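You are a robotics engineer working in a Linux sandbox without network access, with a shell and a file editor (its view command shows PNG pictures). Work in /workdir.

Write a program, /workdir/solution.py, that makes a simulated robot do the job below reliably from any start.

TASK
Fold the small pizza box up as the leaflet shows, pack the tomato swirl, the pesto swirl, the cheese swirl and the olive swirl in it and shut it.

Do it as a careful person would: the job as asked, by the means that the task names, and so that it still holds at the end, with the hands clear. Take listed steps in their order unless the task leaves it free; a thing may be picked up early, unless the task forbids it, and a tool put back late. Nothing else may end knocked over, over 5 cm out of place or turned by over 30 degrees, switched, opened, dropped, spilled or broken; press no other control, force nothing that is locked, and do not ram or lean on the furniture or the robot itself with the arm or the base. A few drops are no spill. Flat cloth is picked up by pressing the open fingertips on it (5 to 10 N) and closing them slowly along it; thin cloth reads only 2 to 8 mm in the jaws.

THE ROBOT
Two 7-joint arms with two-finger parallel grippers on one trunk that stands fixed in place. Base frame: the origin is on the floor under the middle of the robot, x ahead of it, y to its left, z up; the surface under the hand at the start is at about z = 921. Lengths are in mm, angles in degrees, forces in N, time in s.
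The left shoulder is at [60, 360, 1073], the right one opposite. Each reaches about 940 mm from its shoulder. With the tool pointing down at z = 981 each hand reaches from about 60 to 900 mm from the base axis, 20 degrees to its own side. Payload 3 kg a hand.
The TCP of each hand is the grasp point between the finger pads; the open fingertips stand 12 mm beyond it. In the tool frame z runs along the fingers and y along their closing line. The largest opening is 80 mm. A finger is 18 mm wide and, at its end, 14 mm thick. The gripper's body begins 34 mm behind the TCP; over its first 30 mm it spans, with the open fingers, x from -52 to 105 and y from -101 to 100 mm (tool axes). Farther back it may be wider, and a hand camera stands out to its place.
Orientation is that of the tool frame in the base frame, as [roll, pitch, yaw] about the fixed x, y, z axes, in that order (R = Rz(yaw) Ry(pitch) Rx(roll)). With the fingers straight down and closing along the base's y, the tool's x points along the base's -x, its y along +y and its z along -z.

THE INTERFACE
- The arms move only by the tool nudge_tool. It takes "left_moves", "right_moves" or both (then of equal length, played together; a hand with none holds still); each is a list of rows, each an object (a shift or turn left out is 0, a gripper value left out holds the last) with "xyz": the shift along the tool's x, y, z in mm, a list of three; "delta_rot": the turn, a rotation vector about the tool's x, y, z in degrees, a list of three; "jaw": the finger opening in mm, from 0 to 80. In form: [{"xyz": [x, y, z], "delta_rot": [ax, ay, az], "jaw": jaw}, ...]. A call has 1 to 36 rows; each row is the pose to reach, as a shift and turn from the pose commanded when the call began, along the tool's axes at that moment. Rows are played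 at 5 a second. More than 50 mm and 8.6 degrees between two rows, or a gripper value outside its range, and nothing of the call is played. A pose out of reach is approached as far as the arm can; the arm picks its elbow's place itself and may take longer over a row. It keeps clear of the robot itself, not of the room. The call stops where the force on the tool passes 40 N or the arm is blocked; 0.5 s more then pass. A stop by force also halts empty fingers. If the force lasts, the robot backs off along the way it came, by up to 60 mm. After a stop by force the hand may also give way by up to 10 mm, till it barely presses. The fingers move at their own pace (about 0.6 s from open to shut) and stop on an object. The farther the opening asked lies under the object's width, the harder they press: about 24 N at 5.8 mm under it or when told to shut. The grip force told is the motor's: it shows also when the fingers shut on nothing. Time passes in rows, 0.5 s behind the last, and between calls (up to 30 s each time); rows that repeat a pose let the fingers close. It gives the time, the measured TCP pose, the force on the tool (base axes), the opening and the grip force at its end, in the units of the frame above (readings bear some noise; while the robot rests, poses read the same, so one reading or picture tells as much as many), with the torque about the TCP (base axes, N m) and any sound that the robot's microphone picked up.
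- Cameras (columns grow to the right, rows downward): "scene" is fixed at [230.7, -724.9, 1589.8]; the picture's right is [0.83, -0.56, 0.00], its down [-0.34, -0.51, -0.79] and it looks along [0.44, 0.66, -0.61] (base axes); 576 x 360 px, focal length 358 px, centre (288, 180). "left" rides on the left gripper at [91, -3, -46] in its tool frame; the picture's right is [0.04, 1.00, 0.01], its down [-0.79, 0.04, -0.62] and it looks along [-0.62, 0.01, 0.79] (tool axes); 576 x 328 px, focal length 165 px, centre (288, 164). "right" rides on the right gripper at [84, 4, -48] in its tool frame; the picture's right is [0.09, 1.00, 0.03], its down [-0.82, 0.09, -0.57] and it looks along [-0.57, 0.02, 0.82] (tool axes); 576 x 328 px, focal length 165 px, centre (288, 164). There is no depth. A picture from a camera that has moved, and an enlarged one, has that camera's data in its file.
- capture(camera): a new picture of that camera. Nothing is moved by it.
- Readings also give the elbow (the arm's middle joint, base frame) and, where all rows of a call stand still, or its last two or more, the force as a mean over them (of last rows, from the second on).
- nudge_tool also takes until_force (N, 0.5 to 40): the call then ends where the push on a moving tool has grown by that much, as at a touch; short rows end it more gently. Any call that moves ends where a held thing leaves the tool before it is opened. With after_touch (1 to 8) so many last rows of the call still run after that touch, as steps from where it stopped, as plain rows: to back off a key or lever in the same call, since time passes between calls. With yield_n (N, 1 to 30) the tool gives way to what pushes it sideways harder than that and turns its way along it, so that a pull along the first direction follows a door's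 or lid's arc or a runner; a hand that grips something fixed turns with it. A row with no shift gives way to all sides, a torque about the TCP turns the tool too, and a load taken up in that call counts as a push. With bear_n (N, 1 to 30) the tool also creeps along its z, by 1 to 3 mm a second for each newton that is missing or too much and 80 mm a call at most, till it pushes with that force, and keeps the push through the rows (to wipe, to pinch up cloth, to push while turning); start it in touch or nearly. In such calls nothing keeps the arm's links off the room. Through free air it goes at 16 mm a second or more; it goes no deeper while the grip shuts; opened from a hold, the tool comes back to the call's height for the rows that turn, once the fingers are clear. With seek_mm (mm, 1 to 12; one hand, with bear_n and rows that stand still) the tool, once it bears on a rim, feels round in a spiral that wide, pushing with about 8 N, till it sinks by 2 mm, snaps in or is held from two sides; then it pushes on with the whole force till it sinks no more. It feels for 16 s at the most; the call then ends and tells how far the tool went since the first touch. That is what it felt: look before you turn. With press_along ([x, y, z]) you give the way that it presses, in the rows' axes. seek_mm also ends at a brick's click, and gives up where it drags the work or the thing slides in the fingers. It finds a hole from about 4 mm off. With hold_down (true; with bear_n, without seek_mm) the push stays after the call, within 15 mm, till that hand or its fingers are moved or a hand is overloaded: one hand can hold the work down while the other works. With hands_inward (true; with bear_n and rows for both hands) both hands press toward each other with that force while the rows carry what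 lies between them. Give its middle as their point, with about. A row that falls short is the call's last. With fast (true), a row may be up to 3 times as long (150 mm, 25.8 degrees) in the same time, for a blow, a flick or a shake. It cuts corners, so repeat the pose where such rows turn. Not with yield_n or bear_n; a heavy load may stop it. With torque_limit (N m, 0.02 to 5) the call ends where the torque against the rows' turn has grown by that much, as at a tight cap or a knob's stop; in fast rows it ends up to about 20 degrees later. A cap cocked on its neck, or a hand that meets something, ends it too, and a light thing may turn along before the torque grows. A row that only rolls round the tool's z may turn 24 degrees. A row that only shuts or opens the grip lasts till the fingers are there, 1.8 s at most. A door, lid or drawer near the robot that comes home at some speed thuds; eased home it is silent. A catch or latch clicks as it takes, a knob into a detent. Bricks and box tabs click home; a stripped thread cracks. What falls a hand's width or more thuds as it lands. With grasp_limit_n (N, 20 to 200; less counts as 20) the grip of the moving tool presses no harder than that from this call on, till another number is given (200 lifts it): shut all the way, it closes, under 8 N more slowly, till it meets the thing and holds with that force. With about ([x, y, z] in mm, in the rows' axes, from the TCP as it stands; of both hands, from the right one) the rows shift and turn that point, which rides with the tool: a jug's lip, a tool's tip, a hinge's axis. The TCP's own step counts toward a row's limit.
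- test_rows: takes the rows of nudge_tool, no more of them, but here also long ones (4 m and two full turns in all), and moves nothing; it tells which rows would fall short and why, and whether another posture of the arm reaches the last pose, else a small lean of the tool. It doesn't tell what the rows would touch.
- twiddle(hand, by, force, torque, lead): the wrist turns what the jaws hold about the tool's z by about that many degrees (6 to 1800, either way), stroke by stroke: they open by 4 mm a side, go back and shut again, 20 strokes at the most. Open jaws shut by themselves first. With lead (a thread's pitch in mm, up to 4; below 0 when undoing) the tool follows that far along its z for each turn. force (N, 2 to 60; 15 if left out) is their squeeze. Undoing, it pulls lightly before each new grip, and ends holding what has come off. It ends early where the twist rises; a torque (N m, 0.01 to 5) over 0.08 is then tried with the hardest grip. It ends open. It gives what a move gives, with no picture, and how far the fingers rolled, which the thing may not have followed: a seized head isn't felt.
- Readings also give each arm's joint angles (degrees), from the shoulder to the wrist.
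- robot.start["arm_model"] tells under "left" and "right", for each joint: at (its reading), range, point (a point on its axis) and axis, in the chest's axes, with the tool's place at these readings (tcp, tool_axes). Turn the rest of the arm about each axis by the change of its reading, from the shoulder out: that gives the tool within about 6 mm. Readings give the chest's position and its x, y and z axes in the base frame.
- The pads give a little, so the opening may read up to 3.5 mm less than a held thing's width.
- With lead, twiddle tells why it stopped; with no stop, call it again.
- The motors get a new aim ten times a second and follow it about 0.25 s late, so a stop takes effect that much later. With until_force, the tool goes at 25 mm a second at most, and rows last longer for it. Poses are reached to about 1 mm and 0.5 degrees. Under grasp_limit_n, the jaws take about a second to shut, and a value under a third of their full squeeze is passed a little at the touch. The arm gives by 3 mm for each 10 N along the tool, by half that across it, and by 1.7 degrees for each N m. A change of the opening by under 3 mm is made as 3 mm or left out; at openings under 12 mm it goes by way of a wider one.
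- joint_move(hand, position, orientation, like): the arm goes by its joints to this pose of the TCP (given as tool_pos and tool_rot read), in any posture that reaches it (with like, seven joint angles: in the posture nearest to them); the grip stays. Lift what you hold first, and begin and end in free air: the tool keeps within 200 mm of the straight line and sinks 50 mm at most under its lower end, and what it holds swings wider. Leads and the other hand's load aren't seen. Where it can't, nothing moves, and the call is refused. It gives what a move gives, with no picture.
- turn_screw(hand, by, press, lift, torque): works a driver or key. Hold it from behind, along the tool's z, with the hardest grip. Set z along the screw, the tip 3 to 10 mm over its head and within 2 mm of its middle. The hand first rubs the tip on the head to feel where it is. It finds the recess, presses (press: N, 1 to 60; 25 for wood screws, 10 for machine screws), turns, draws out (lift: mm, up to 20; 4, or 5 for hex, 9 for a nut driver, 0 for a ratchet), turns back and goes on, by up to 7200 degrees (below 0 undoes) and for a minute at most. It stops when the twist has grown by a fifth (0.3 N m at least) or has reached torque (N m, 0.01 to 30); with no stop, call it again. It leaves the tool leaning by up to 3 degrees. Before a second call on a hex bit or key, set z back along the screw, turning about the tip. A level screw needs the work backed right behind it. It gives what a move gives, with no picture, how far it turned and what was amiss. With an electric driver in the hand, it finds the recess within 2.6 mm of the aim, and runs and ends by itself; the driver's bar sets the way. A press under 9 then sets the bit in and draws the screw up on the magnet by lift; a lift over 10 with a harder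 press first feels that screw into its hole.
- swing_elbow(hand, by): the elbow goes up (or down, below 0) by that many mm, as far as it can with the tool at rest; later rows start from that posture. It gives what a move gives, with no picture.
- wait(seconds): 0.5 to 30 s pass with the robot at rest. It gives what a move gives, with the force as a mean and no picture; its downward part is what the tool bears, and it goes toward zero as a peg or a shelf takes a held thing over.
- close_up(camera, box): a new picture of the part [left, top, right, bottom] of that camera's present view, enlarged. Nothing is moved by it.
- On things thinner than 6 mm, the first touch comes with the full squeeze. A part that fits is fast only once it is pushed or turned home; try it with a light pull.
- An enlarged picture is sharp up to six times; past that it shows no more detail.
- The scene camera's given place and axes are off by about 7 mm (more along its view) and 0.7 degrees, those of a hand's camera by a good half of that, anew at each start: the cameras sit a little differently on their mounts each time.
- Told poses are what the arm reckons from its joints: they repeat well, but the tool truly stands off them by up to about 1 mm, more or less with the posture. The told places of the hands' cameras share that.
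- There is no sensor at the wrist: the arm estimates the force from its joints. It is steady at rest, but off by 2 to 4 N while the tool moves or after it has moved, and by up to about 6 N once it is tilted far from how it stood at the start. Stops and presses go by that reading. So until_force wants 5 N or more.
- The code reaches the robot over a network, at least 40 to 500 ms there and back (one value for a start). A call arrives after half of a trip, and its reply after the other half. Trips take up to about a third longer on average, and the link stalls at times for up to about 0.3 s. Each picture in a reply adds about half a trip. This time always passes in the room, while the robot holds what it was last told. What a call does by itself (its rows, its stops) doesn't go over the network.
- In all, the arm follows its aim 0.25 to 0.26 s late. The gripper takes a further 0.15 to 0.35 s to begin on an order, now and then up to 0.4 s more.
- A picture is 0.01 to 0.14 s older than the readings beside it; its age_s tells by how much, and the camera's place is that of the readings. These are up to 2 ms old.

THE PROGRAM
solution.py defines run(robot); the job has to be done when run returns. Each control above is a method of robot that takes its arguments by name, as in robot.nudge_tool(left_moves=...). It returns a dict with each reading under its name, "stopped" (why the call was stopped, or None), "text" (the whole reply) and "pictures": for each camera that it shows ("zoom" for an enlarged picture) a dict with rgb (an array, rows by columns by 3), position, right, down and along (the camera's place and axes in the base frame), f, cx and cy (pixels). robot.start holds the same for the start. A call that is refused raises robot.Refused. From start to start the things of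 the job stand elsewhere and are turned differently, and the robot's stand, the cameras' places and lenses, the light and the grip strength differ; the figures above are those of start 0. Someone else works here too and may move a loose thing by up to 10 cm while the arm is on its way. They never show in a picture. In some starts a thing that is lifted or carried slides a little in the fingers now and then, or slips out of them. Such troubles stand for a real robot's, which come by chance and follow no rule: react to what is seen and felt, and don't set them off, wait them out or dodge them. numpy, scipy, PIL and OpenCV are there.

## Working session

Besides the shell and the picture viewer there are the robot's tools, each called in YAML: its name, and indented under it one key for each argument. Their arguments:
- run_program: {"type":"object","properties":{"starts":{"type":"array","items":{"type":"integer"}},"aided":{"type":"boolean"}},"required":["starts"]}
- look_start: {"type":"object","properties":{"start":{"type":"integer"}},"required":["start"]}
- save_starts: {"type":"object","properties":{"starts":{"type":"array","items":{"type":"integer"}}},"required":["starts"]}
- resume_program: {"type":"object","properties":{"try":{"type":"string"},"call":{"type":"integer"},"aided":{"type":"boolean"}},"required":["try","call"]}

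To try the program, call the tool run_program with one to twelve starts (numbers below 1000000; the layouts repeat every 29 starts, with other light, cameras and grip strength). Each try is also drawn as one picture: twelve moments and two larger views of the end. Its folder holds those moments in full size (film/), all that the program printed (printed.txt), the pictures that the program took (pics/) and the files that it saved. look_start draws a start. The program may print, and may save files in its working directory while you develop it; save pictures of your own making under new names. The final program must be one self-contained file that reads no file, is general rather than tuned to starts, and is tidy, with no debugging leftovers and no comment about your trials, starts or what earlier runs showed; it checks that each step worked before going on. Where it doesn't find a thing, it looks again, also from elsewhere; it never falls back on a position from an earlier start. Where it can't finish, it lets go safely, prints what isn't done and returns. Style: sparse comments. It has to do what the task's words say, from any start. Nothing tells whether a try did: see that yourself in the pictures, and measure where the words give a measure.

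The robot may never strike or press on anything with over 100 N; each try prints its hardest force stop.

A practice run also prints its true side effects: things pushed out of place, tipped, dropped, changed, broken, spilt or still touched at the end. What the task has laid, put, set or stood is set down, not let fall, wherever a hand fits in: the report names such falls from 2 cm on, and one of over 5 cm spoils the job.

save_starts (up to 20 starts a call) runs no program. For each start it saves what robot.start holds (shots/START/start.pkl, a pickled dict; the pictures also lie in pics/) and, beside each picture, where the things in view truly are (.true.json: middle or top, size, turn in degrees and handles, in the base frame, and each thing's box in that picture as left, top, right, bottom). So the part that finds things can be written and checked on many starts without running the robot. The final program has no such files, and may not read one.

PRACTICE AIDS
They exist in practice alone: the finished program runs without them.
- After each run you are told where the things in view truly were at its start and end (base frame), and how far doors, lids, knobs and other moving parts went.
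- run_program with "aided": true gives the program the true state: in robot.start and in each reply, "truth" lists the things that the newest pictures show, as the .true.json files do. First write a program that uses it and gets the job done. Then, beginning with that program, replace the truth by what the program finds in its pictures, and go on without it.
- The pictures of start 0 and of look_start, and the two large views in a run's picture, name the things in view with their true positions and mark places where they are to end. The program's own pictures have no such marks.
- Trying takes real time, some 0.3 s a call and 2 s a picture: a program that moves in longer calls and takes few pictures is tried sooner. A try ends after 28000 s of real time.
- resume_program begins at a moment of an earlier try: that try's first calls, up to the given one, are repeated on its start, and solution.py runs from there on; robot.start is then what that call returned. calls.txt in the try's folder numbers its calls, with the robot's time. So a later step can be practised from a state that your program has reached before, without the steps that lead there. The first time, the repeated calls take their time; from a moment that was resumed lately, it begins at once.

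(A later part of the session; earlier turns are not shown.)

```bash
cd /workdir && cat src/job.py
```

```text
class Job(Hands):
    """Looks, decides on the next move and checks what it did."""

    def __init__(self, robot):
        super().__init__(robot)
        self.mounts = dict.fromkeys((*SIDES, 'scene'), np.zeros(6))
        self.room = None
        self.focus = -78
        self.doubt = 8
        self.kept = []
        self.size = vec(53, 25.5)

    def snap(self, camera):
        picture = self.robot.capture(camera=camera)['pictures'][camera]
        hand = (*self.rig.pose(camera), self.rig.last[camera + '_opening']) if camera in SIDES else None
        return picture, camera, hand

    def view(self, shot, kind=View):
        picture, camera, hand = shot
        return kind(picture, self.box.o[2], camera, hand, self.mounts[camera])

    def fit_box(self, views, place, moved=(), search=0):
        """The match, place and crease angles that best explain the views, from a guess."""
        def bodies(q):
            return [Frame(q[:3], q[3]).world(b) for b in folded(q[4:])]

        angles = list(self.angles.values())
        for span in (search, search / 5) if search else ():
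            steps = np.linspace(-span, span, 15)
            place = best_place(views, folded(angles), place.o[2], place.o[0] + steps, place.o[1] + steps,
                               place.yaw + steps / 3)
        spread = [12, 12, self.doubt, 5] + [12 if c in moved else 2 * (a > 8) for c, a in self.angles.items()]
        q, _, match = fit_outline(views, bodies, [*place.o, place.yaw, *angles], spread)
        for i in map(CREASES.index, moved):
            trials = np.tile(q, (35, 1))
            trials[:, 4 + i] = np.arange(0, 140, 4)
            q = max(trials, key=lambda t: sum(v.agreement(bodies(t)) for v in views) - abs(t[4 + i] - angles[i]))
        if moved:
            q, _, match = fit_outline(views, bodies, q, spread, (5, 3, 2.5))
        return match.mean(), Frame(q[:3], wrap(q[3])), dict(zip(CREASES, q[4:]))

    def survey(self, moved=()):
        """Finds the box, and at first the rest of the scene, from high above the table."""
        for shift in (0, 70, -70):
            shots = []
            for left, right, yaw, lean in (((420, 230), (420, -230), 0, 25), ((550, 200), (510, -300), -30, 5)):
                self.travel({s: (vec(x, y + shift, 1250), down(a, X, lean), 80)
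                             for s, (x, y), a in (('left', left, 0), ('right', right, yaw))})
                shots += [self.snap(s) for s in SIDES]
            views = [self.view(shot) for shot in shots + [self.snap('scene')]]
            if not self.room:
                edge = find_table_edge(views[:4], self.box.o[2])
                swirls = spot_swirls(views[:4], edge)
                if len(swirls) < 4 or distance(swirls, swirls.mean(0)).max() > 190:
                    continue
                self.room = Room(edge, find_posts(views[:4], edge), swirls.mean(0))
            place = best_place(views, folded(self.angles.values()), self.box.o[2],
                               np.arange(300, 900, 25), np.arange(-500, 250, 25), np.arange(0, 360, 10))
            match, *found = max((self.fit_box(views, p, moved, 35)
                                 for p in (place, Frame(place.world((-156, 0, 0)), place.yaw + 180))),
                                key=lambda f: f[0])
            self.note('survey', match, self.room.edge.o, self.room.board, self.room.posts.n, self.room.posts.maxes)
            if match > .35:
                self.box, self.angles = found
                return
        raise Failed('the box or the swirls are not to be seen')

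    def viewpoints(self):
        line = turn(Z, np.clip(wrap(2 * self.box.yaw) / 2, -45, 20)) @ Y
        middle = self.box.world((self.focus, 0, self.high + 50))
        for s in SIDES:
            p = middle + 115 * SIGN[s] * line
            middle += within_reach(s, p, 735) - p
        return {s: (middle + 88 * k * line, down(heading(-k * line), k * line, 8), 80) for s, k in SIGN.items()}

    def look(self, *moved):
        """Measures the box anew, above all the creases named."""
        for _ in range(4):
            aimed = self.box
            self.travel(self.viewpoints())
            views = [self.view(self.snap(s)) for s in SIDES]
            found = self.fit_box(views, aimed, moved)
            for search in (35, 150):
                if found[0] < .72:
                    found = max(found, self.fit_box(views, aimed, moved, search), key=lambda f: f[0])
            self.seen(found, moved)
            if found[0] < (.4 if self.doubt else .55):
                self.survey(moved)
                continue
            _, self.box, self.angles = found
            if distance(aimed.o, self.box.o) < 60:
                return
        raise Failed('the box cannot be measured')

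    def attempt(self, move, *args, expect=None):
        """Makes a move, gets the hands free if it goes wrong, and looks at what came of it."""
        try:
            move(*args)
            worked = True
        except Failed as trouble:
            print('A move failed:', trouble)
            self.note('failed', look=True)
            self.get_clear()
            worked = False
        self.angles.update(expect or {})
        self.look(*expect or ())
        return worked

    def get_clear(self):
        g = self.rig
        g.carrying = False
        for _ in range(3):
            g.cmd = {s: g.pose(s) for s in SIDES}
            jaws = {s: max(g.last[s + '_opening'], 64) if g.last[s + '_opening'] > .8 else None for s in SIDES}
            if g.go({s: [(*g.cmd[s], jaws[s])] * 5 + [self.lifted(s)] for s in SIDES}, mm=20):
                break

    def feel_height(self, *sides):
        g, b, heights = self.rig, self.box, []
        for s in sides:
            spots = b.world(grid((-230, -115, 0), (0,), (CARD,)))
            p = spots[np.minimum(self.room.ease(s, spots[:, :2]), self.room.depth(spots) - 60).argmax()]
            reach = 6 + 4 * self.doubt
            self.travel({s: (p + Z * (12 + reach), down(0), 0), OTHER[s]: self.aside(OTHER[s], Frame(p, 0))})
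            if g.go({s: [(p + Z * (12 - reach), down(0))]}, mm=2.5, until_force=7):
                raise Failed('the table is not where it was seen')
            heights.append(g.spot(s)[2] - CARD)
            self.let_go(s)
        self.note('height', heights)
        b.o[2] = np.mean(heights)

    def calibrate(self):
        """Finds how the hands' cameras sit by viewing the flat blank from all round."""
        b, shots = self.box, []
        for s in SIDES:
            p = within_reach(s, b.world((-60, 0, 0)), 660)
            for i, (swing, z, lean) in enumerate(((90, 152, 0), (0, 230, 10), (-90, 152, -5), (-175, 220, 0))):
                yaw = heading(p - SHOULDER[s]) + swing * SIGN[s]
                pose = p + Z * z, down(yaw, turn(Z, yaw) @ X, lean), 80
                (self.rig.fly if i else self.travel)({s: pose, OTHER[s]: self.aside(OTHER[s], Frame(p + 50 * Y * -SIGN[s], 0))})
                shots.append(self.snap(s))
        views = [self.view(shot) for shot in shots]
        flat, part = folded(self.angles.values()), {'left': slice(3, 9), 'right': slice(9, 15)}
        q, _, match = fit_outline(views, lambda q: [Frame((*q[:2], b.o[2]), q[2]).world(body) for body in flat],
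                                  [*b.o[:2], b.yaw] + [0] * 12, [10, 10, 3] + [3, 3, 5, .4, .4, .4] * 2,
                                  mounts=lambda q, view: q[part[view.side]])
        self.note('calibrated', q, match * 100)
        if match.min() > .55:
            self.mounts.update({s: q[part[s]] for s in SIDES})
            self.doubt = 0

    def off(self, goal):
        return distance(self.box.o, goal.o) + 3 * abs(wrap(self.box.yaw - goal.yaw))

    def lay_out(self):
        """Slides the blank to where both hands can work on it."""
        self.survey()
        for _ in range(3):
            before = self.box
            self.feel_height('right')
            self.doubt = .01
            self.look()
            if self.off(before) < 40:
                break
        goal = self.room.stage('tray')
        for _ in range(14):
            if self.off(goal) > 18:
                way = self.room.route(self.box, goal)
                spots, count = self.room.stroke(way)
                self.note('stroke', goal.o, goal.yaw, spots.ravel(), way[max(count - 1, 0)], len(way))
                if count > 1:
                    self.attempt(self.slide, way[1:count], dict(zip(SIDES, spots)))
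                else:
                    step = 90 * unit(goal.world((-78, 0, 0))[:2] - self.box.world((-78, 0, 0))[:2])
                    self.attempt(self.slide, [way[0] + (*step, 0)], {'right': vec(-60, 0)})
            elif self.doubt:
                self.feel_height(*SIDES)
                self.attempt(self.calibrate)
            else:
                self.focus = -20
                return
        raise Failed('the blank would not go to its place')

    def bring(self, goal):
        for _ in range(3):
            if self.off(goal) > 18:
                self.attempt(self.carry, 'left', goal)

    def begin(self, name, move, *also):
        """Raises a flat flap far enough for a finger to get under it."""
        for _ in range(6):
            if self.angles[name] < 11:
                self.attempt(*move(), expect={name: 18, **{other: self.angles[other] + 5 for other in also}})
        if self.angles[name] < 11:
            raise Failed('the %s will not come off the table' % name)

    def begin_pair(self, part, *where):
        for s, t in OTHER.items():
            self.begin(s + part, lambda: (self.tilt, s, *where, self.angles[t + part]), t + part)

    def crease(self, name, target, limit, move):
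        """Folds past the target, by as much as the card has been springing back, until the crease rests there."""
        over = 0
        for _ in range(5):
            now = self.angles[name]
            if now > target - 5 or (over == limit and now > target - 15):
                return
            over = min(limit, max(target / np.median(self.kept or .58), over + 6 * (now > target - 20)))
            if self.attempt(*move(), now, over, expect={name: over * np.median(self.kept or .58)}):
                self.kept += [self.angles[name] / over] * int(.42 < self.angles[name] / over < .85)
        if self.angles[name] < target - 10:
            raise Failed('the %s will not stay folded' % name)

    def fold_sides(self):
        self.begin_pair(' side', 0, 86.5, 51)
        for s, k in SIGN.items():
            self.crease(s + ' side', 83, 142, lambda: (
                self.fold_over, s, self.presser((15 * k, -40 * k), -Y * k, 8), vec(-15 * k, 86.5 * k, 0), Y * k, 42))

    def fold_ears(self):
        for end, name, target, limit in ((1, ' front ear', 83, 155), (-1, ' back ear', 97, 170)):
            for s in SIDES:
                self.crease(s + name, target, limit, lambda: (self.push_ear, s, end))

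    def fold_front(self):
        self.rig.clicks = 0
        for _ in range(6):
            if self.angles['front'] < 28:
                self.attempt(self.lift_front, 'right', expect={'front': 47})
                continue
            self.attempt(self.roll_front, 'right', expect={
                'front': 90, 'top': 85, 'inner': 95, 'left side': 89, 'right side': 89,
                'left front ear': 90, 'right front ear': 90})
            if self.rig.clicks and self.angles['front'] > 80:
                return
        raise Failed('the tabs did not click home')

    def fold_lid(self):
        self.focus = -190
        self.bring(self.room.stage('wings'))
        self.begin_pair(' wing', -244, 82.2, 42.3)
        self.begin('flap', lambda: (self.tilt_tray, 'left'))
        self.crease('flap', 72, 150, lambda: (
            self.fold_over, 'left', self.presser((-190, 0), X, 8), vec(-315.8, 0, 0), -X, 34))
        for s, k in SIGN.items():
            self.crease(s + ' wing', 97, 172, lambda: (
                self.fold_over, s, self.presser((STAGGER * k - 244, -42 * k), -Y * k, 8),
                vec(-STAGGER * k - 244, 82.2 * k, 0), Y * k, 34))

    def fit_swirl(self, views, p):
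        """(x, y, foot, width, height) of the swirl near p, and each view's match. On the card its foot is in shade."""
        u, v, _ = self.box.local((*p[:2], 0))
        if -316 < u < 90 and abs(v) < 87:
            guess, spread, shade = (*p[:2], self.box.o[2] + CARD, *self.size), (8, 8, 0, 0, 0), vec(0, 0, 6, -1, -6)
        else:
            guess, spread, shade = (*p[:2], self.box.o[2] + 8, *self.size), (8, 8, 6, 4, 1.5), 0
        q, _, match = fit_outline(views, lambda q: [bun(*q + shade)], guess, spread)
        return q, match

    def see_swirls(self, spot):
        z, views = self.box.o[2], []
        yaw = heading(spot - SHOULDER['left'])
        for k in (1, -1):
            p = within_reach('left', vec(*spot[:2], z + 175) + turn(Z, yaw) @ vec(30, 35 * k, 0), 735)
            self.travel({'left': (p, down(yaw - 15 * k), 80), 'right': self.aside('right', self.box, Frame(p, 0))})
            views.append(self.view(self.snap('left'), PastryView))
        fits = [self.fit_swirl(views, p) for p in find_swirls(views, self.room.edge)]
        self.note('swirls', *[np.r_[q, m * 100] for q, m in fits])
        return [(q, views) for q, match in fits
                if match.mean() > .35 and 40 < q[3] < 66 and q[2] < z + 24 and distance(q, spot) < 190]

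    def grasp_for(self, swirl, others):
        """The turn of the hand that leaves the fingers the most room."""
        p, width = vec(*swirl[:2], swirl[2] + 7), swirl[3]
        back = unit((SHOULDER['left'] - p) * (1, 1, 0))
        lean = np.clip((distance(p, SHOULDER['left']) - 765) / 3.6, 0, 25)
        card = np.vstack([np.linspace(b, np.roll(b, 1, axis=0), 20).reshape(-1, 3)
                          for b in folded(self.angles.values())])
        things = np.vstack([self.box.world(card[card[:, 2] > 20])] + [bun(*q) for q in others])

        def room(yaw):
            near = np.abs((things - p) @ turn(Z, yaw))[:, :2] - (0, width / 2 + 13)
            return min(12, np.linalg.norm(np.maximum(np.abs(near) - (9, 7), 0), axis=1).min())

        turned = max(range(-85, 86, 5), key=lambda a: room(heading(-back) + a) - abs(a) * (1 + lean / 4) / 40)
        R = down(heading(-back) + turned, back, lean)
        return p - 12 * R[:, 2], R, lean

    def transfer(self, swirl, views, others, spot):
        """Takes a swirl with a light squeeze and sets it down at a spot of the tray. True if it got there in hand."""
        g, s = self.rig, 'left'
        p, R, _ = self.grasp_for(swirl, others)
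        self.travel({s: (p + Z * 70, R, 80)})
        swirl, match = self.fit_swirl(views + [self.view(self.snap(s), PastryView)], swirl)
        self.note('hover', swirl, match * 100)
        if match[-1] < .4:
            return False
        p, R, lean = self.grasp_for(swirl, others)
        width, in_hand = swirl[3], (bun(*swirl) - p) @ R

        def at(z):
            return self.box.pose((*spot, z), down(45))

        def set_down(q, Q, *_):
            g.carrying = True
            held = g.go({s: [(q + Z * 4, Q), (q, Q)]}, mm=8)
            g.carrying = False
            self.note('set', held, look=True)
            self.work(s, [(*g.cmd[s], width + 5)] * 5 + [self.lifted(s, 60)], mm=12)
            return held

        g.fly({s: (p + Z * 45, R, width + 11)})
        self.work(s, [(p, R)], mm=8)
        self.work(s, [(p, R, width - 3.4)] * 2)
        self.robot.wait(seconds=1.5)
        self.note('grip', g.last[s + '_opening'], g.last[s + '_gripper_force'])
        self.work(s, [self.lifted(s, 78)], mm=15)
        try:
            for _ in range(3):
                self.work(s, g.sweep(s, g.cmd[s], at(78), 20), mm=25)
                if self.check_load(s, in_hand):
                    return set_down(*at(CARD + 8 + width / 2 * sin(lean)))
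        except Failed as trouble:
            print('A move failed:', trouble)
        self.work(s, g.sweep(s, g.cmd[s], self.lifted(s, 78, (p, R)), 20), mm=25)
        set_down(p, R)
        return False

    def check_load(self, s, in_hand):
        """Makes sure that the swirl is still held. True if the tray is still under it."""
        shot, aimed, (p, R) = self.snap(s), self.box, self.rig.pose(s)
        slid, _, match = fit_outline([self.view(shot, PastryView)], lambda q: [p + (in_hand + q) @ R.T], (0, 0, 0),
                                     (3, 1, 3))
        self.note('load', slid, match * 100, self.rig.last[s + '_gripper_force'], self.rig.last[s + '_opening'])
        if match[0] < .55 and self.rig.last[s + '_gripper_force'] < .35:
            raise Failed('the swirl has left the fingers')
        views = [self.view(shot), self.view(self.snap(OTHER[s]))]
        views[0].hide(p + (in_hand * 1.2 - in_hand.mean(0) * .2 + slid) @ R.T)
        found = self.fit_box(views, aimed)
        if found[0] < .6:
            found = max(found, self.fit_box(views, aimed, search=150), key=lambda f: f[0])
        self.seen(found, ())
        if found[0] > .5:
            self.box = found[1]
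        return self.off(aimed) < 12

    def pack(self):
        places, laid = [self.room.board], set()
        self.bring(self.room.stage('pack', self.box))
        for _ in range(12):
            swirls = []
            for place in places:
                if len(swirls) < 4:
                    for q, views in self.see_swirls(place):
                        swirls += [(q, views)] * all(distance(q, known) > 30 for known, _ in swirls)
            if swirls and not laid:
                self.size = np.median([q[3:] for q, _ in swirls], axis=0)
            half = self.size[0] / 2
            free, loose = {(1, 1), (1, -1), (-1, 1), (-1, -1)}, []
            for q, views in swirls:
                at = self.box.local(q[:3])[:2]
                if tuple(np.sign(at)) in laid & free and half - 3 < np.abs(at).min() and np.abs(at).max() < 75 - half:
                    free.remove(tuple(np.sign(at)))
                else:
                    loose.append((q, views))
            if not free:
                return
            laid -= free
            if loose:
                q, views = min(loose, key=lambda item: distance(item[0], self.box.o))
                others = [other for other, _ in swirls if other is not q]
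                corner = max(free, key=lambda c: distance(self.box.world((*c, 0)), self.room.board))
                try:
                    if self.transfer(q, views, others, vec(*corner) * max(32, half + 3)):
                        laid.add(corner)
                except Failed as trouble:
                    print('A move failed:', trouble)
                    self.get_clear()
            else:
                self.look()
            between = (self.box.o + self.room.board) / 2
            places = [self.box.o, self.room.board, between, between - 200 * X, self.room.board + 150 * Y,
                      self.room.board - 200 * X, between + 120 * X]
        raise Failed('not all four swirls are in the box')

    def swing_lid(self):
        swing = self.angles['back'] + self.angles['lid']
        if swing < 30:
            self.lift_lid('left')
        elif swing < 168:
            self.travel({'right': self.wall_grip('right', 62, 33)})
        if swing < 168:
            self.lower_lid('left')
            self.tuck_flap('left')
        else:
            self.travel({'left': self.aside('left', self.box), 'right': self.at_flap((60, 0, 105), 10)})
        self.press_lid('right')

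    def is_shut(self):
        """A shut box shows a plain block's outline; a wing or flap left outside would spoil it."""
        def bodies(q):
            angles = {**dict.fromkeys(CREASES, 90), 'back': 88, 'lid': q[3]}
            return [Frame((*q[:2], b.o[2]), q[2]).world(body) for body in folded(angles.values())]

        b, views = self.box, [self.view(self.snap(s)) for s in SIDES]
        q, _, match = fit_outline(views, bodies, (*b.o[:2], b.yaw, 89), (10, 10, 4, 5))
        self.note('shut?', q, match * 100)
        return match.mean() > .8 and q[3] > 89

    def shut(self):
        self.look()
        for _ in range(4):
            if self.angles['back'] + self.angles['lid'] < 30:
                self.bring(self.room.stage('lid', self.box))
            self.focus, self.high = 0, 220
            self.attempt(self.swing_lid, expect={'back': 88, 'lid': 91, 'flap': 90})
            if self.is_shut():
                return
        raise Failed('the lid is not shut')


def run(robot):
    job = Job(robot)
    steps = [('laying out the blank', job.lay_out), ('the sides', job.fold_sides), ('the ears', job.fold_ears),
             ('the front wall', job.fold_front), ('the wings and flap', job.fold_lid),
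             ('packing the swirls', job.pack), ('shutting the lid', job.shut)]
    for i, (_, step) in enumerate(steps):
        try:
            step()
        except (Failed, robot.Refused) as trouble:
            job.get_clear()
            print('Stopped: %s. Not done: %s.' % (trouble, ', '.join(name for name, _ in steps[i:])))
            return
    print('The box is folded, packed and shut.')
```

```bash
cd /workdir && cat dbg.sh lg.sh mk.sh src/aid2.py; ls; ls runs | tail -12
```

```text
#!/bin/bash
# dbg.sh [stop_step|-] [run_dir call step]
cd /workdir
cat src/core.py src/vision.py src/room.py src/hands.py src/job.py src/aid2.py > solution.py
if [ -n "$1" ] && [ "$1" != "-" ]; then echo "STOP = '$1'" >> solution.py; fi
if [ -n "$2" ]; then python3 - "$2" "$3" "$4" >> solution.py <<'PY'
import sys,pickle,base64,glob
S,_=pickle.load(open(glob.glob(f'runs/{sys.argv[1]}*/states.pkl')[0],'rb'))
n=int(sys.argv[2]); d=[s for s in S if s[0]<=n][-1]
print('RESUME = %r'%base64.b64encode(pickle.dumps((n,sys.argv[3],d[2]))))
print('state from',d[0],d[1],file=sys.stderr)
PY
fi
[ -n "$EXTRA" ] && cat $EXTRA >> solution.py
python3 -m py_compile solution.py
#!/bin/bash
# lg.sh [run-prefix] : compact log
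cd /workdir; d=$(ls -d runs/${1}* | tail -1); echo $d
sed -E 's/ +/ /g; s/\[ /[/g; s/ \]/]/g; s/\. / /g; s/\.\]/]/g; s/ \(the readings are from after the stop\)//; s/; the commanded pose is now the measured one//; s/true-est/d/' $d/log.txt | grep -v "as far as the arm can: row 1$" | cut -c1-${2:-260}
#!/bin/bash
cd /workdir; cat "$@" > solution.py; python3 -m py_compile solution.py

import pickle, time, base64, traceback
np.set_printoptions(precision=1, suppress=True, linewidth=250)
PIV = {'back wall': (0, 91.6), 'front wall': (0, -91.6), 'left side': (-86.5, 0), 'right side': (86.5, 0)}
TN = {'front': 'front wall', 'top': 'wall top', 'inner': 'inner wall', 'back': 'back wall', 'lid': 'lid', 'flap': 'lid flap'}
for _s in SIDES:
    TN.update({_s + ' side': OTHER[_s] + ' side', _s + ' front ear': OTHER[_s] + ' front ear', _s + ' back ear': OTHER[_s] + ' back ear', _s + ' wing': OTHER[_s] + ' lid wing'})
AB = {c: (''.join(w[0] for w in c.split()) if ' ' in c else c) for c in CREASES}
LOGF = open('log.txt', 'w')
RESUME = None
def things(r):
    t = r.get('truth') or []
    if isinstance(t, dict): t = t.get('things', t)
    return {x['name'].replace('small pizza box ', ''): x for x in t}
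class Proxy:
    def __init__(s, robot):
        s.r, s.n, s.start, s.Refused, s.T, s.fresh, s.t, s.shots = robot, 0, robot.start, robot.Refused, things(robot.start), {}, robot.start['time_s'], []
        s.last = robot.start
    def __getattr__(s, name):
        f = getattr(s.r, name)
        def call(**k):
            try: r = f(**k)
            except s.Refused as e:
                print(s.n, 'REFUSED', e, file=LOGF, flush=True); raise
            s.n += 1; s.t = r.get('time_s', s.t)
            if name in ('capture', 'close_up'):
                s.T.update(things(r)); s.fresh.update(things(r))
                s.shots.append((s.n, k['camera'], {x: s.last[x] for x in s.last if 'tool' in x or 'opening' in x}, things(r)))
            else:
                s.fresh = {}; prev = s.last; s.last = r
                extra = [l for l in r['text'].split('\n') if l.strip() and not l.startswith(('left_', 'right_', 'chest', 'time_s', 'stopped', 'stops so far')) and 'joints allow' not in l]
                if name == 'swing_elbow': print(s.n, '   elbow', k['hand'], np.array(prev[k['hand'] + '_joint angles']).round(), np.array(r[k['hand'] + '_joint angles']).round(), r[k['hand'] + '_elbow'], file=LOGF, flush=True)
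                if r['stopped'] or extra: print(s.n, '   !', r['stopped'], *extra, file=LOGF, flush=True)
            return r
        return call
def _log(self, *a): print(self.robot.n, '%.0f' % self.robot.t, *a, file=LOGF, flush=True)
def _tframe(T):
    if 'small pizza box' not in T: return None
    b = T['small pizza box']; A = [(0, 0)]; B = [b['centre'][:2]]
    for n, p in PIV.items():
        if n in T: A.append(p); B.append(T[n]['pivot'][:2])
    A = np.array(A, float); B = np.array(B, float); a = A - A.mean(0); c = B - B.mean(0)
    yaw = np.degrees(np.arctan2((a[:, 0] * c[:, 1] - a[:, 1] * c[:, 0]).sum(), (a * c).sum())) if len(A) > 3 else b['yaw']
    return Frame(np.append(B.mean(0) - turn(Z, yaw)[:2, :2] @ A.mean(0), b['foot_top_z'][0]), wrap(yaw - 90))
def _state(self, box=None):
    T = self.robot.fresh; f = _tframe(T); box = box or self.box
    return ('true-est %s %.1f%s' % (box.local(f.o), wrap(f.yaw - box.yaw), ' tilt %s' % T['small pizza box']['tilt'] if T['small pizza box'].get('tilt') else '') if f else '')
def _note(self, tag, *a, look=False):
    g = self.rig; more = []
    if look and LOOKS:
        self.robot.capture(camera='scene'); T = self.robot.fresh
        more = ['|', _state(self)] + ['%s %.0f' % (AB[c], T[TN[c]]['now']) for c in CREASES if TN[c] in T and abs(T[TN[c]]['now']) > 1.5]
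    _log(self, '  ', tag, *[np.round(np.array(x, float), 1) for x in a], *[f"| {s[0]} {self.box.local(g.spot(s))} F {(g.force(s) @ self.box.R).round()} j{g.last[s + '_opening']}" for s in SIDES if self.box.local(g.spot(s))[2] < 110], *more)
def _seen(self, found, moved):
    m, f, A = found; T = self.robot.fresh
    _log(self, ' SEEN %.2f' % m, f.o, '%.1f' % f.yaw, _state(self, f),
         *['%s%s %.0f%s' % ('*' * (c in moved), AB[c], A[c], '/%.0f' % T[TN[c]]['now'] if TN[c] in T else '') for c in CREASES
           if c in moved or (abs(A[c] - T[TN[c]]['now']) > 4 if TN[c] in T else not T and A[c] > 8)])
Hands.note = _note; Job.seen = _seen
STATES = []
def _save(self, tag):
    STATES.append((self.robot.n, tag, dict(box=(self.box.o, self.box.yaw), angles=dict(self.angles), mounts=dict(self.mounts),
        room=self.room and ((self.room.edge.o, self.room.edge.yaw), self.room.posts.data[:-1], self.room.board), focus=self.focus, high=self.high, size=self.size, doubt=self.doubt, kept=list(self.kept))))
    pickle.dump((STATES, self.robot.shots), open('states.pkl', 'wb'))
_attempt = Job.attempt
def _att(self, move, *args, **k):
    _save(self, move.__name__)
    _log(self, '>>', move.__name__, *[a if isinstance(a, str) else '%.0f' % a for a in args if np.isscalar(a)], *list(k.get('expect') or ())[:1])
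    return _attempt(self, move, *args, **k)
Job.attempt = _att
_init = Job.__init__
def _ini(self, robot):
    _init(self, Proxy(robot)); Job.me = self
    if RESUME:
        n, step, d = pickle.loads(base64.b64decode(RESUME)); self.robot.n = n
        d['box'] = Frame(*d['box']); r = d['room']; d['room'] = r and Room(Frame(*r[0]), r[1], r[2]); self.__dict__.update(d)
        for name in STEPS[:STEPS.index(step)]: setattr(self, name, lambda: None)
Job.__init__ = _ini
STEPS = ['lay_out', 'fold_sides', 'fold_ears', 'fold_front', 'fold_lid', 'pack', 'shut']
STOP = None; LOOKS = True
def _wrap(name):
    f = getattr(Job, name)
    def step(self):
        if STOP and STEPS.index(name) > STEPS.index(STOP): return
        _save(self, name); _log(self, '====', name); print(name, self.robot.n, '%.0f' % self.robot.t, end='; ')
        try: f(self)
        except Failed as e: _log(self, 'FAILED', e); raise
        except Exception: _log(self, traceback.format_exc()); raise
        finally: _save(self, 'end ' + name)
    setattr(Job, name, step)
for _n in STEPS: _wrap(_n)
_print = print
def print(*a, **k):
    _print(*a, **k)
    if 'file' not in k and 'end' not in k: _print('   PRINT', *a, file=LOGF, flush=True)
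def zoom(self, p, cam='scene', mm=260):
    c = self.robot.capture(camera=cam)['pictures'][cam] if cam != 'scene' or not hasattr(self, '_sc') else self._sc
    if cam == 'scene': self._sc = c
    q = self.box.world(p) - c['position']; z = q @ c['along']; w = min(570, mm * c['f'] / z); H = 2 * c['cy']; h = w * H / 576
    u = np.clip([c['cx'] + c['f'] * (q @ c['right']) / z, c['cy'] + c['f'] * (q @ c['down']) / z], [w / 2, h / 2], [576 - w / 2, H - h / 2])
    self.robot.close_up(camera=cam, box=[int(u[0] - w / 2), int(u[1] - h / 2), int(u[0] + w / 2), int(u[1] + h / 2)])
__pycache__
dbg.sh
lg.sh
mk.sh
pics
runs
shots
solution.py
src
start0
tmp
071_start1
072_start1
073_start1
074_start1
075_start1
076_start1
077_start1
078_start1
079_start2903
079_start2912
079_start2920
079_start2926
```

```bash
cd /workdir && ./lg.sh 079_start2903 230 | sed -n '/==== fold_ears/,$p' | head -90
```

```text
144 338 ==== fold_ears
144 338 >> push_ear left 1 0 149 left front ear
146 elbow right [-16 -24 63 142 2 46 80] [0 -16 47 141 -11 46 89] [29.0, -300.1, 1392.0]
150 362 over 149.5 21.1 | l [67.8 77.5 30.9] F [2 1 0] j21.1 | r [-55.6 -86.2 32.8] F [-4 -1 -1] j3.0
156 374 SEEN 0.87 [503.3 -5.7 930] -35.0 d [1.9 -0 0] 0.1 *lfe 88/88
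156 374 >> push_ear right 1 0 145 right front ear
160 ! stopped in row 22 (right hand): the force on the tool passed its limit at 42 N
 PRINT A move failed: a hand was stopped
161 390 failed | l [-62.7 96.8 35.4] F [-3 3 0] j3.0 | r [108.9 -87.2 34.4] F [3 -3 0] j48.1 | d [-9.4 9.4 0] -0.1 tilt 2 front -7 top 2 inner 2 ls 89 lfe 88 rs 99 rfe 47
165 398 SEEN 0.86 [498.8 32 930] -30.0 d [1.2 0.4 0] 0.1 tilt 1 ls 75/80 *rfe 19/22
165 398 >> push_ear right 1 19 145 right front ear
170 420 over 145.4 23.3 | l [-54.9 86.1 33.4] F [-5 2 2] j3.0 | r [70.2 -77 31.7] F [3 -2 -1] j23.3
176 434 SEEN 0.85 [497.2 30.1 930] -30.0 d [1.2 0.4 0] 0.1 ls 74/80 *rfe 85/85
176 434 >> push_ear left -1 0 168 left back ear
181 456 over 168.3 10.7 | l [-63.4 83 31.9] F [-3 -0 0] j10.7 | r [55.6 -86.8 33] F [0 -2 -1] j3.0
187 468 SEEN 0.85 [497.6 29.8 930] -30.2 d [1.1 0.6 0] -0.0 *lbe 104/98
187 468 >> push_ear right -1 0 167 right back ear
192 491 over 166.8 11.5 | l [55.5 87.1 34] F [1 3 2] j3.0 | r [-62.9 -82.4 31] F [-3 -1 -1] j11.5
198 504 SEEN 0.84 [496.9 29 930] -30.3 d [1.3 0.5 0] 0.1 ls 76/80 lbe 104/98 *rbe 99/98
198 504 ==== fold_front
198 504 >> lift_front right front
204 519 bite | l [-59.8 87.8 32.8] F [-7 2 3] j3.0 | r [170.7 -16.3 9] F [6 -2 -0] j51.1
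207 528 lifted | l [-58.5 87.2 32.9] F [-2 -0 2] j3.0 | r [70.1 -14.5 101.4] F [2 0 -0] j50.3 | d [-0 -0.5 0] -0.4 front 84 top 7 inner 6 ls 88 lfe 89 lbe 98 rs 79 rfe 88 rbe 97
213 538 SEEN 0.82 [495.2 30 930] -30.4 d [1.7 0.3 0] 0.0 *front 46/45 lbe 104/98
213 538 >> roll_front right front
215 elbow left [1 -25 43 156 30 20 -12] [7 -23 36 156 22 19 -6] [-6.2, 319.8, 1390.0]
220 564 down | l [-83 -0.8 46.1] F [-1 -1 10] j59.2 | r [78.4 -13.8 15.2] F [-3 -0 3] j32.2 | d [-0 -0 0] 0.2 front 90 top 71 inner 80 ls 92 lfe 90 lbe 101 rs 92 rfe 90 rbe 101
222 566 shut | l [-82.9 -0.5 46.1] F [-0 0 10] j59.2 | r [89 -14.6 16] F [-1 -3 -1] j9.2 | d [0.2 -0.4 0] 0.0 front 90 top 69 inner 111 ls 92 lfe 90 lbe 101 rs 92 rfe 90 rbe 101
225 574 seat 0.0 | r [88.9 -13.2 10.5] F [-3 -1 11] j15.5 | d [2.7 0.9 0] -0.1 front 89 top 68 inner 105 ls 88 lfe 90 lbe 98 rs 88 rfe 90 rbe 97
227 580 seat 0.0 | r [88.8 -13.4 10.5] F [-3 -5 10] j14.1 | d [2 0.5 0] 0.0 front 90 top 68 inner 106 ls 88 lfe 90 lbe 98 rs 88 rfe 90 rbe 97
229 587 seat 0.0 | r [88.7 -13.5 10.4] F [-3 -2 10] j14.1 | d [1.9 0.6 0] 0.0 front 90 top 69 inner 106 ls 88 lfe 90 lbe 97 rs 88 rfe 90 rbe 97
231 593 seat 0.0 | r [88.7 -13.5 10.5] F [-3 -3 10] j14.4 | d [2 0.5 0] 0.0 front 90 top 68 inner 105 ls 88 lfe 90 lbe 97 rs 88 rfe 90 rbe 97
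237 604 SEEN 0.86 [500.8 29.7 930] -29.3 d [1.3 0.1 0] 0.1 *front 51/52 *top 32/41 *inner 73/64 *ls 80/80 *lfe 88/87 lbe 104/97 *rs 81/81 *rfe 88/85
237 604 >> roll_front right front
241 ! stopped in row 32 (right hand): the force on the tool passed its limit at 44 N
242 ! stopped in row 7 (right hand): the force on the tool passed its limit at 49 N
 PRINT A move failed: a hand was stopped
243 626 failed | l [-84 0.9 46.9] F [-0 0 3] j59.2 | r [88 -12.1 50.4] F [1 1 2] j32.2 | d [-1.5 1.1 0] 0.2 front 75 top 48 inner 75 ls 92 lfe 89 lbe 102 rs 91 rfe 89 rbe 101
247 635 SEEN 0.89 [498.1 32.2 930] -29.1 d [2.1 0.2 0] 0.1 *front 50/52 *top 33/41 *inner 73/65 *ls 78/80 *lfe 88/88 lbe 104/98 *rs 81/81 *rfe 88/85
247 635 >> roll_front right front
251 ! stopped in row 31 (right hand): the force on the tool passed its limit at 44 N
252 ! stopped in row 7 (right hand): the force on the tool passed its limit at 50 N
 PRINT A move failed: a hand was stopped
253 656 failed | l [-83.1 0.6 46.2] F [-1 0 3] j58.5 | r [87.7 -12.4 50.4] F [-1 -1 5] j32.9 | d [-1.4 1.2 0] 0.5 front 75 top 48 inner 74 ls 90 lfe 89 lbe 104 rs 90 rfe 89 rbe 104
257 665 SEEN 0.88 [495.4 34.9 930] -28.9 d [1.7 0.1 0] 0.0 *front 51/52 *top 35/41 *inner 71/65 *ls 79/80 *lfe 88/88 lbe 104/98 *rs 82/81 *rfe 88/85
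257 665 >> roll_front right front
261 ! stopped in row 31 (right hand): the force on the tool passed its limit at 43 N
262 ! stopped in row 7 (right hand): the force on the tool passed its limit at 47 N
 PRINT A move failed: a hand was stopped
263 686 failed | l [-83.2 0.2 46.6] F [-2 -0 2] j58.8 | r [88 -12.7 50.3] F [0 2 2] j32.9 | d [-1.2 0.5 0] 0.3 front 75 top 48 inner 74 ls 90 lfe 89 lbe 104 rs 91 rfe 89 rbe 102
267 695 SEEN 0.87 [492.8 36.7 930] -28.6 d [1.9 0.3 0] -0.0 *front 51/52 *top 36/41 *inner 70/65 *ls 79/80 *lfe 88/88 lbe 104/98 *rs 83/81 *rfe 88/85
267 695 >> roll_front right front
271 ! stopped in row 32 (right hand): the force on the tool passed its limit at 43 N
272 ! stopped in row 6 (right hand): the force on the tool passed its limit at 50 N
 PRINT A move failed: a hand was stopped
273 717 failed | l [-81.6 0.5 46.6] F [-0 -1 3] j59.2 | r [88.3 -12.5 50.4] F [-1 -1 4] j32.6 | d [-1 0.7 0] 0.3 front 75 top 48 inner 75 ls 90 lfe 89 lbe 105 rs 91 rfe 89 rbe 104
277 726 SEEN 0.88 [490.3 38.4 930] -28.3 d [1.7 0.4 0] 0.2 *front 50/52 *top 35/41 *inner 71/65 *ls 79/80 *lfe 88/88 lbe 104/98 *rs 82/81 *rfe 88/85
277 726 FAILED the tabs did not click home
 PRINT Stopped: the tabs did not click home Not done: the front wall, the wings and flap, packing the swirls, shutting the lid.
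```

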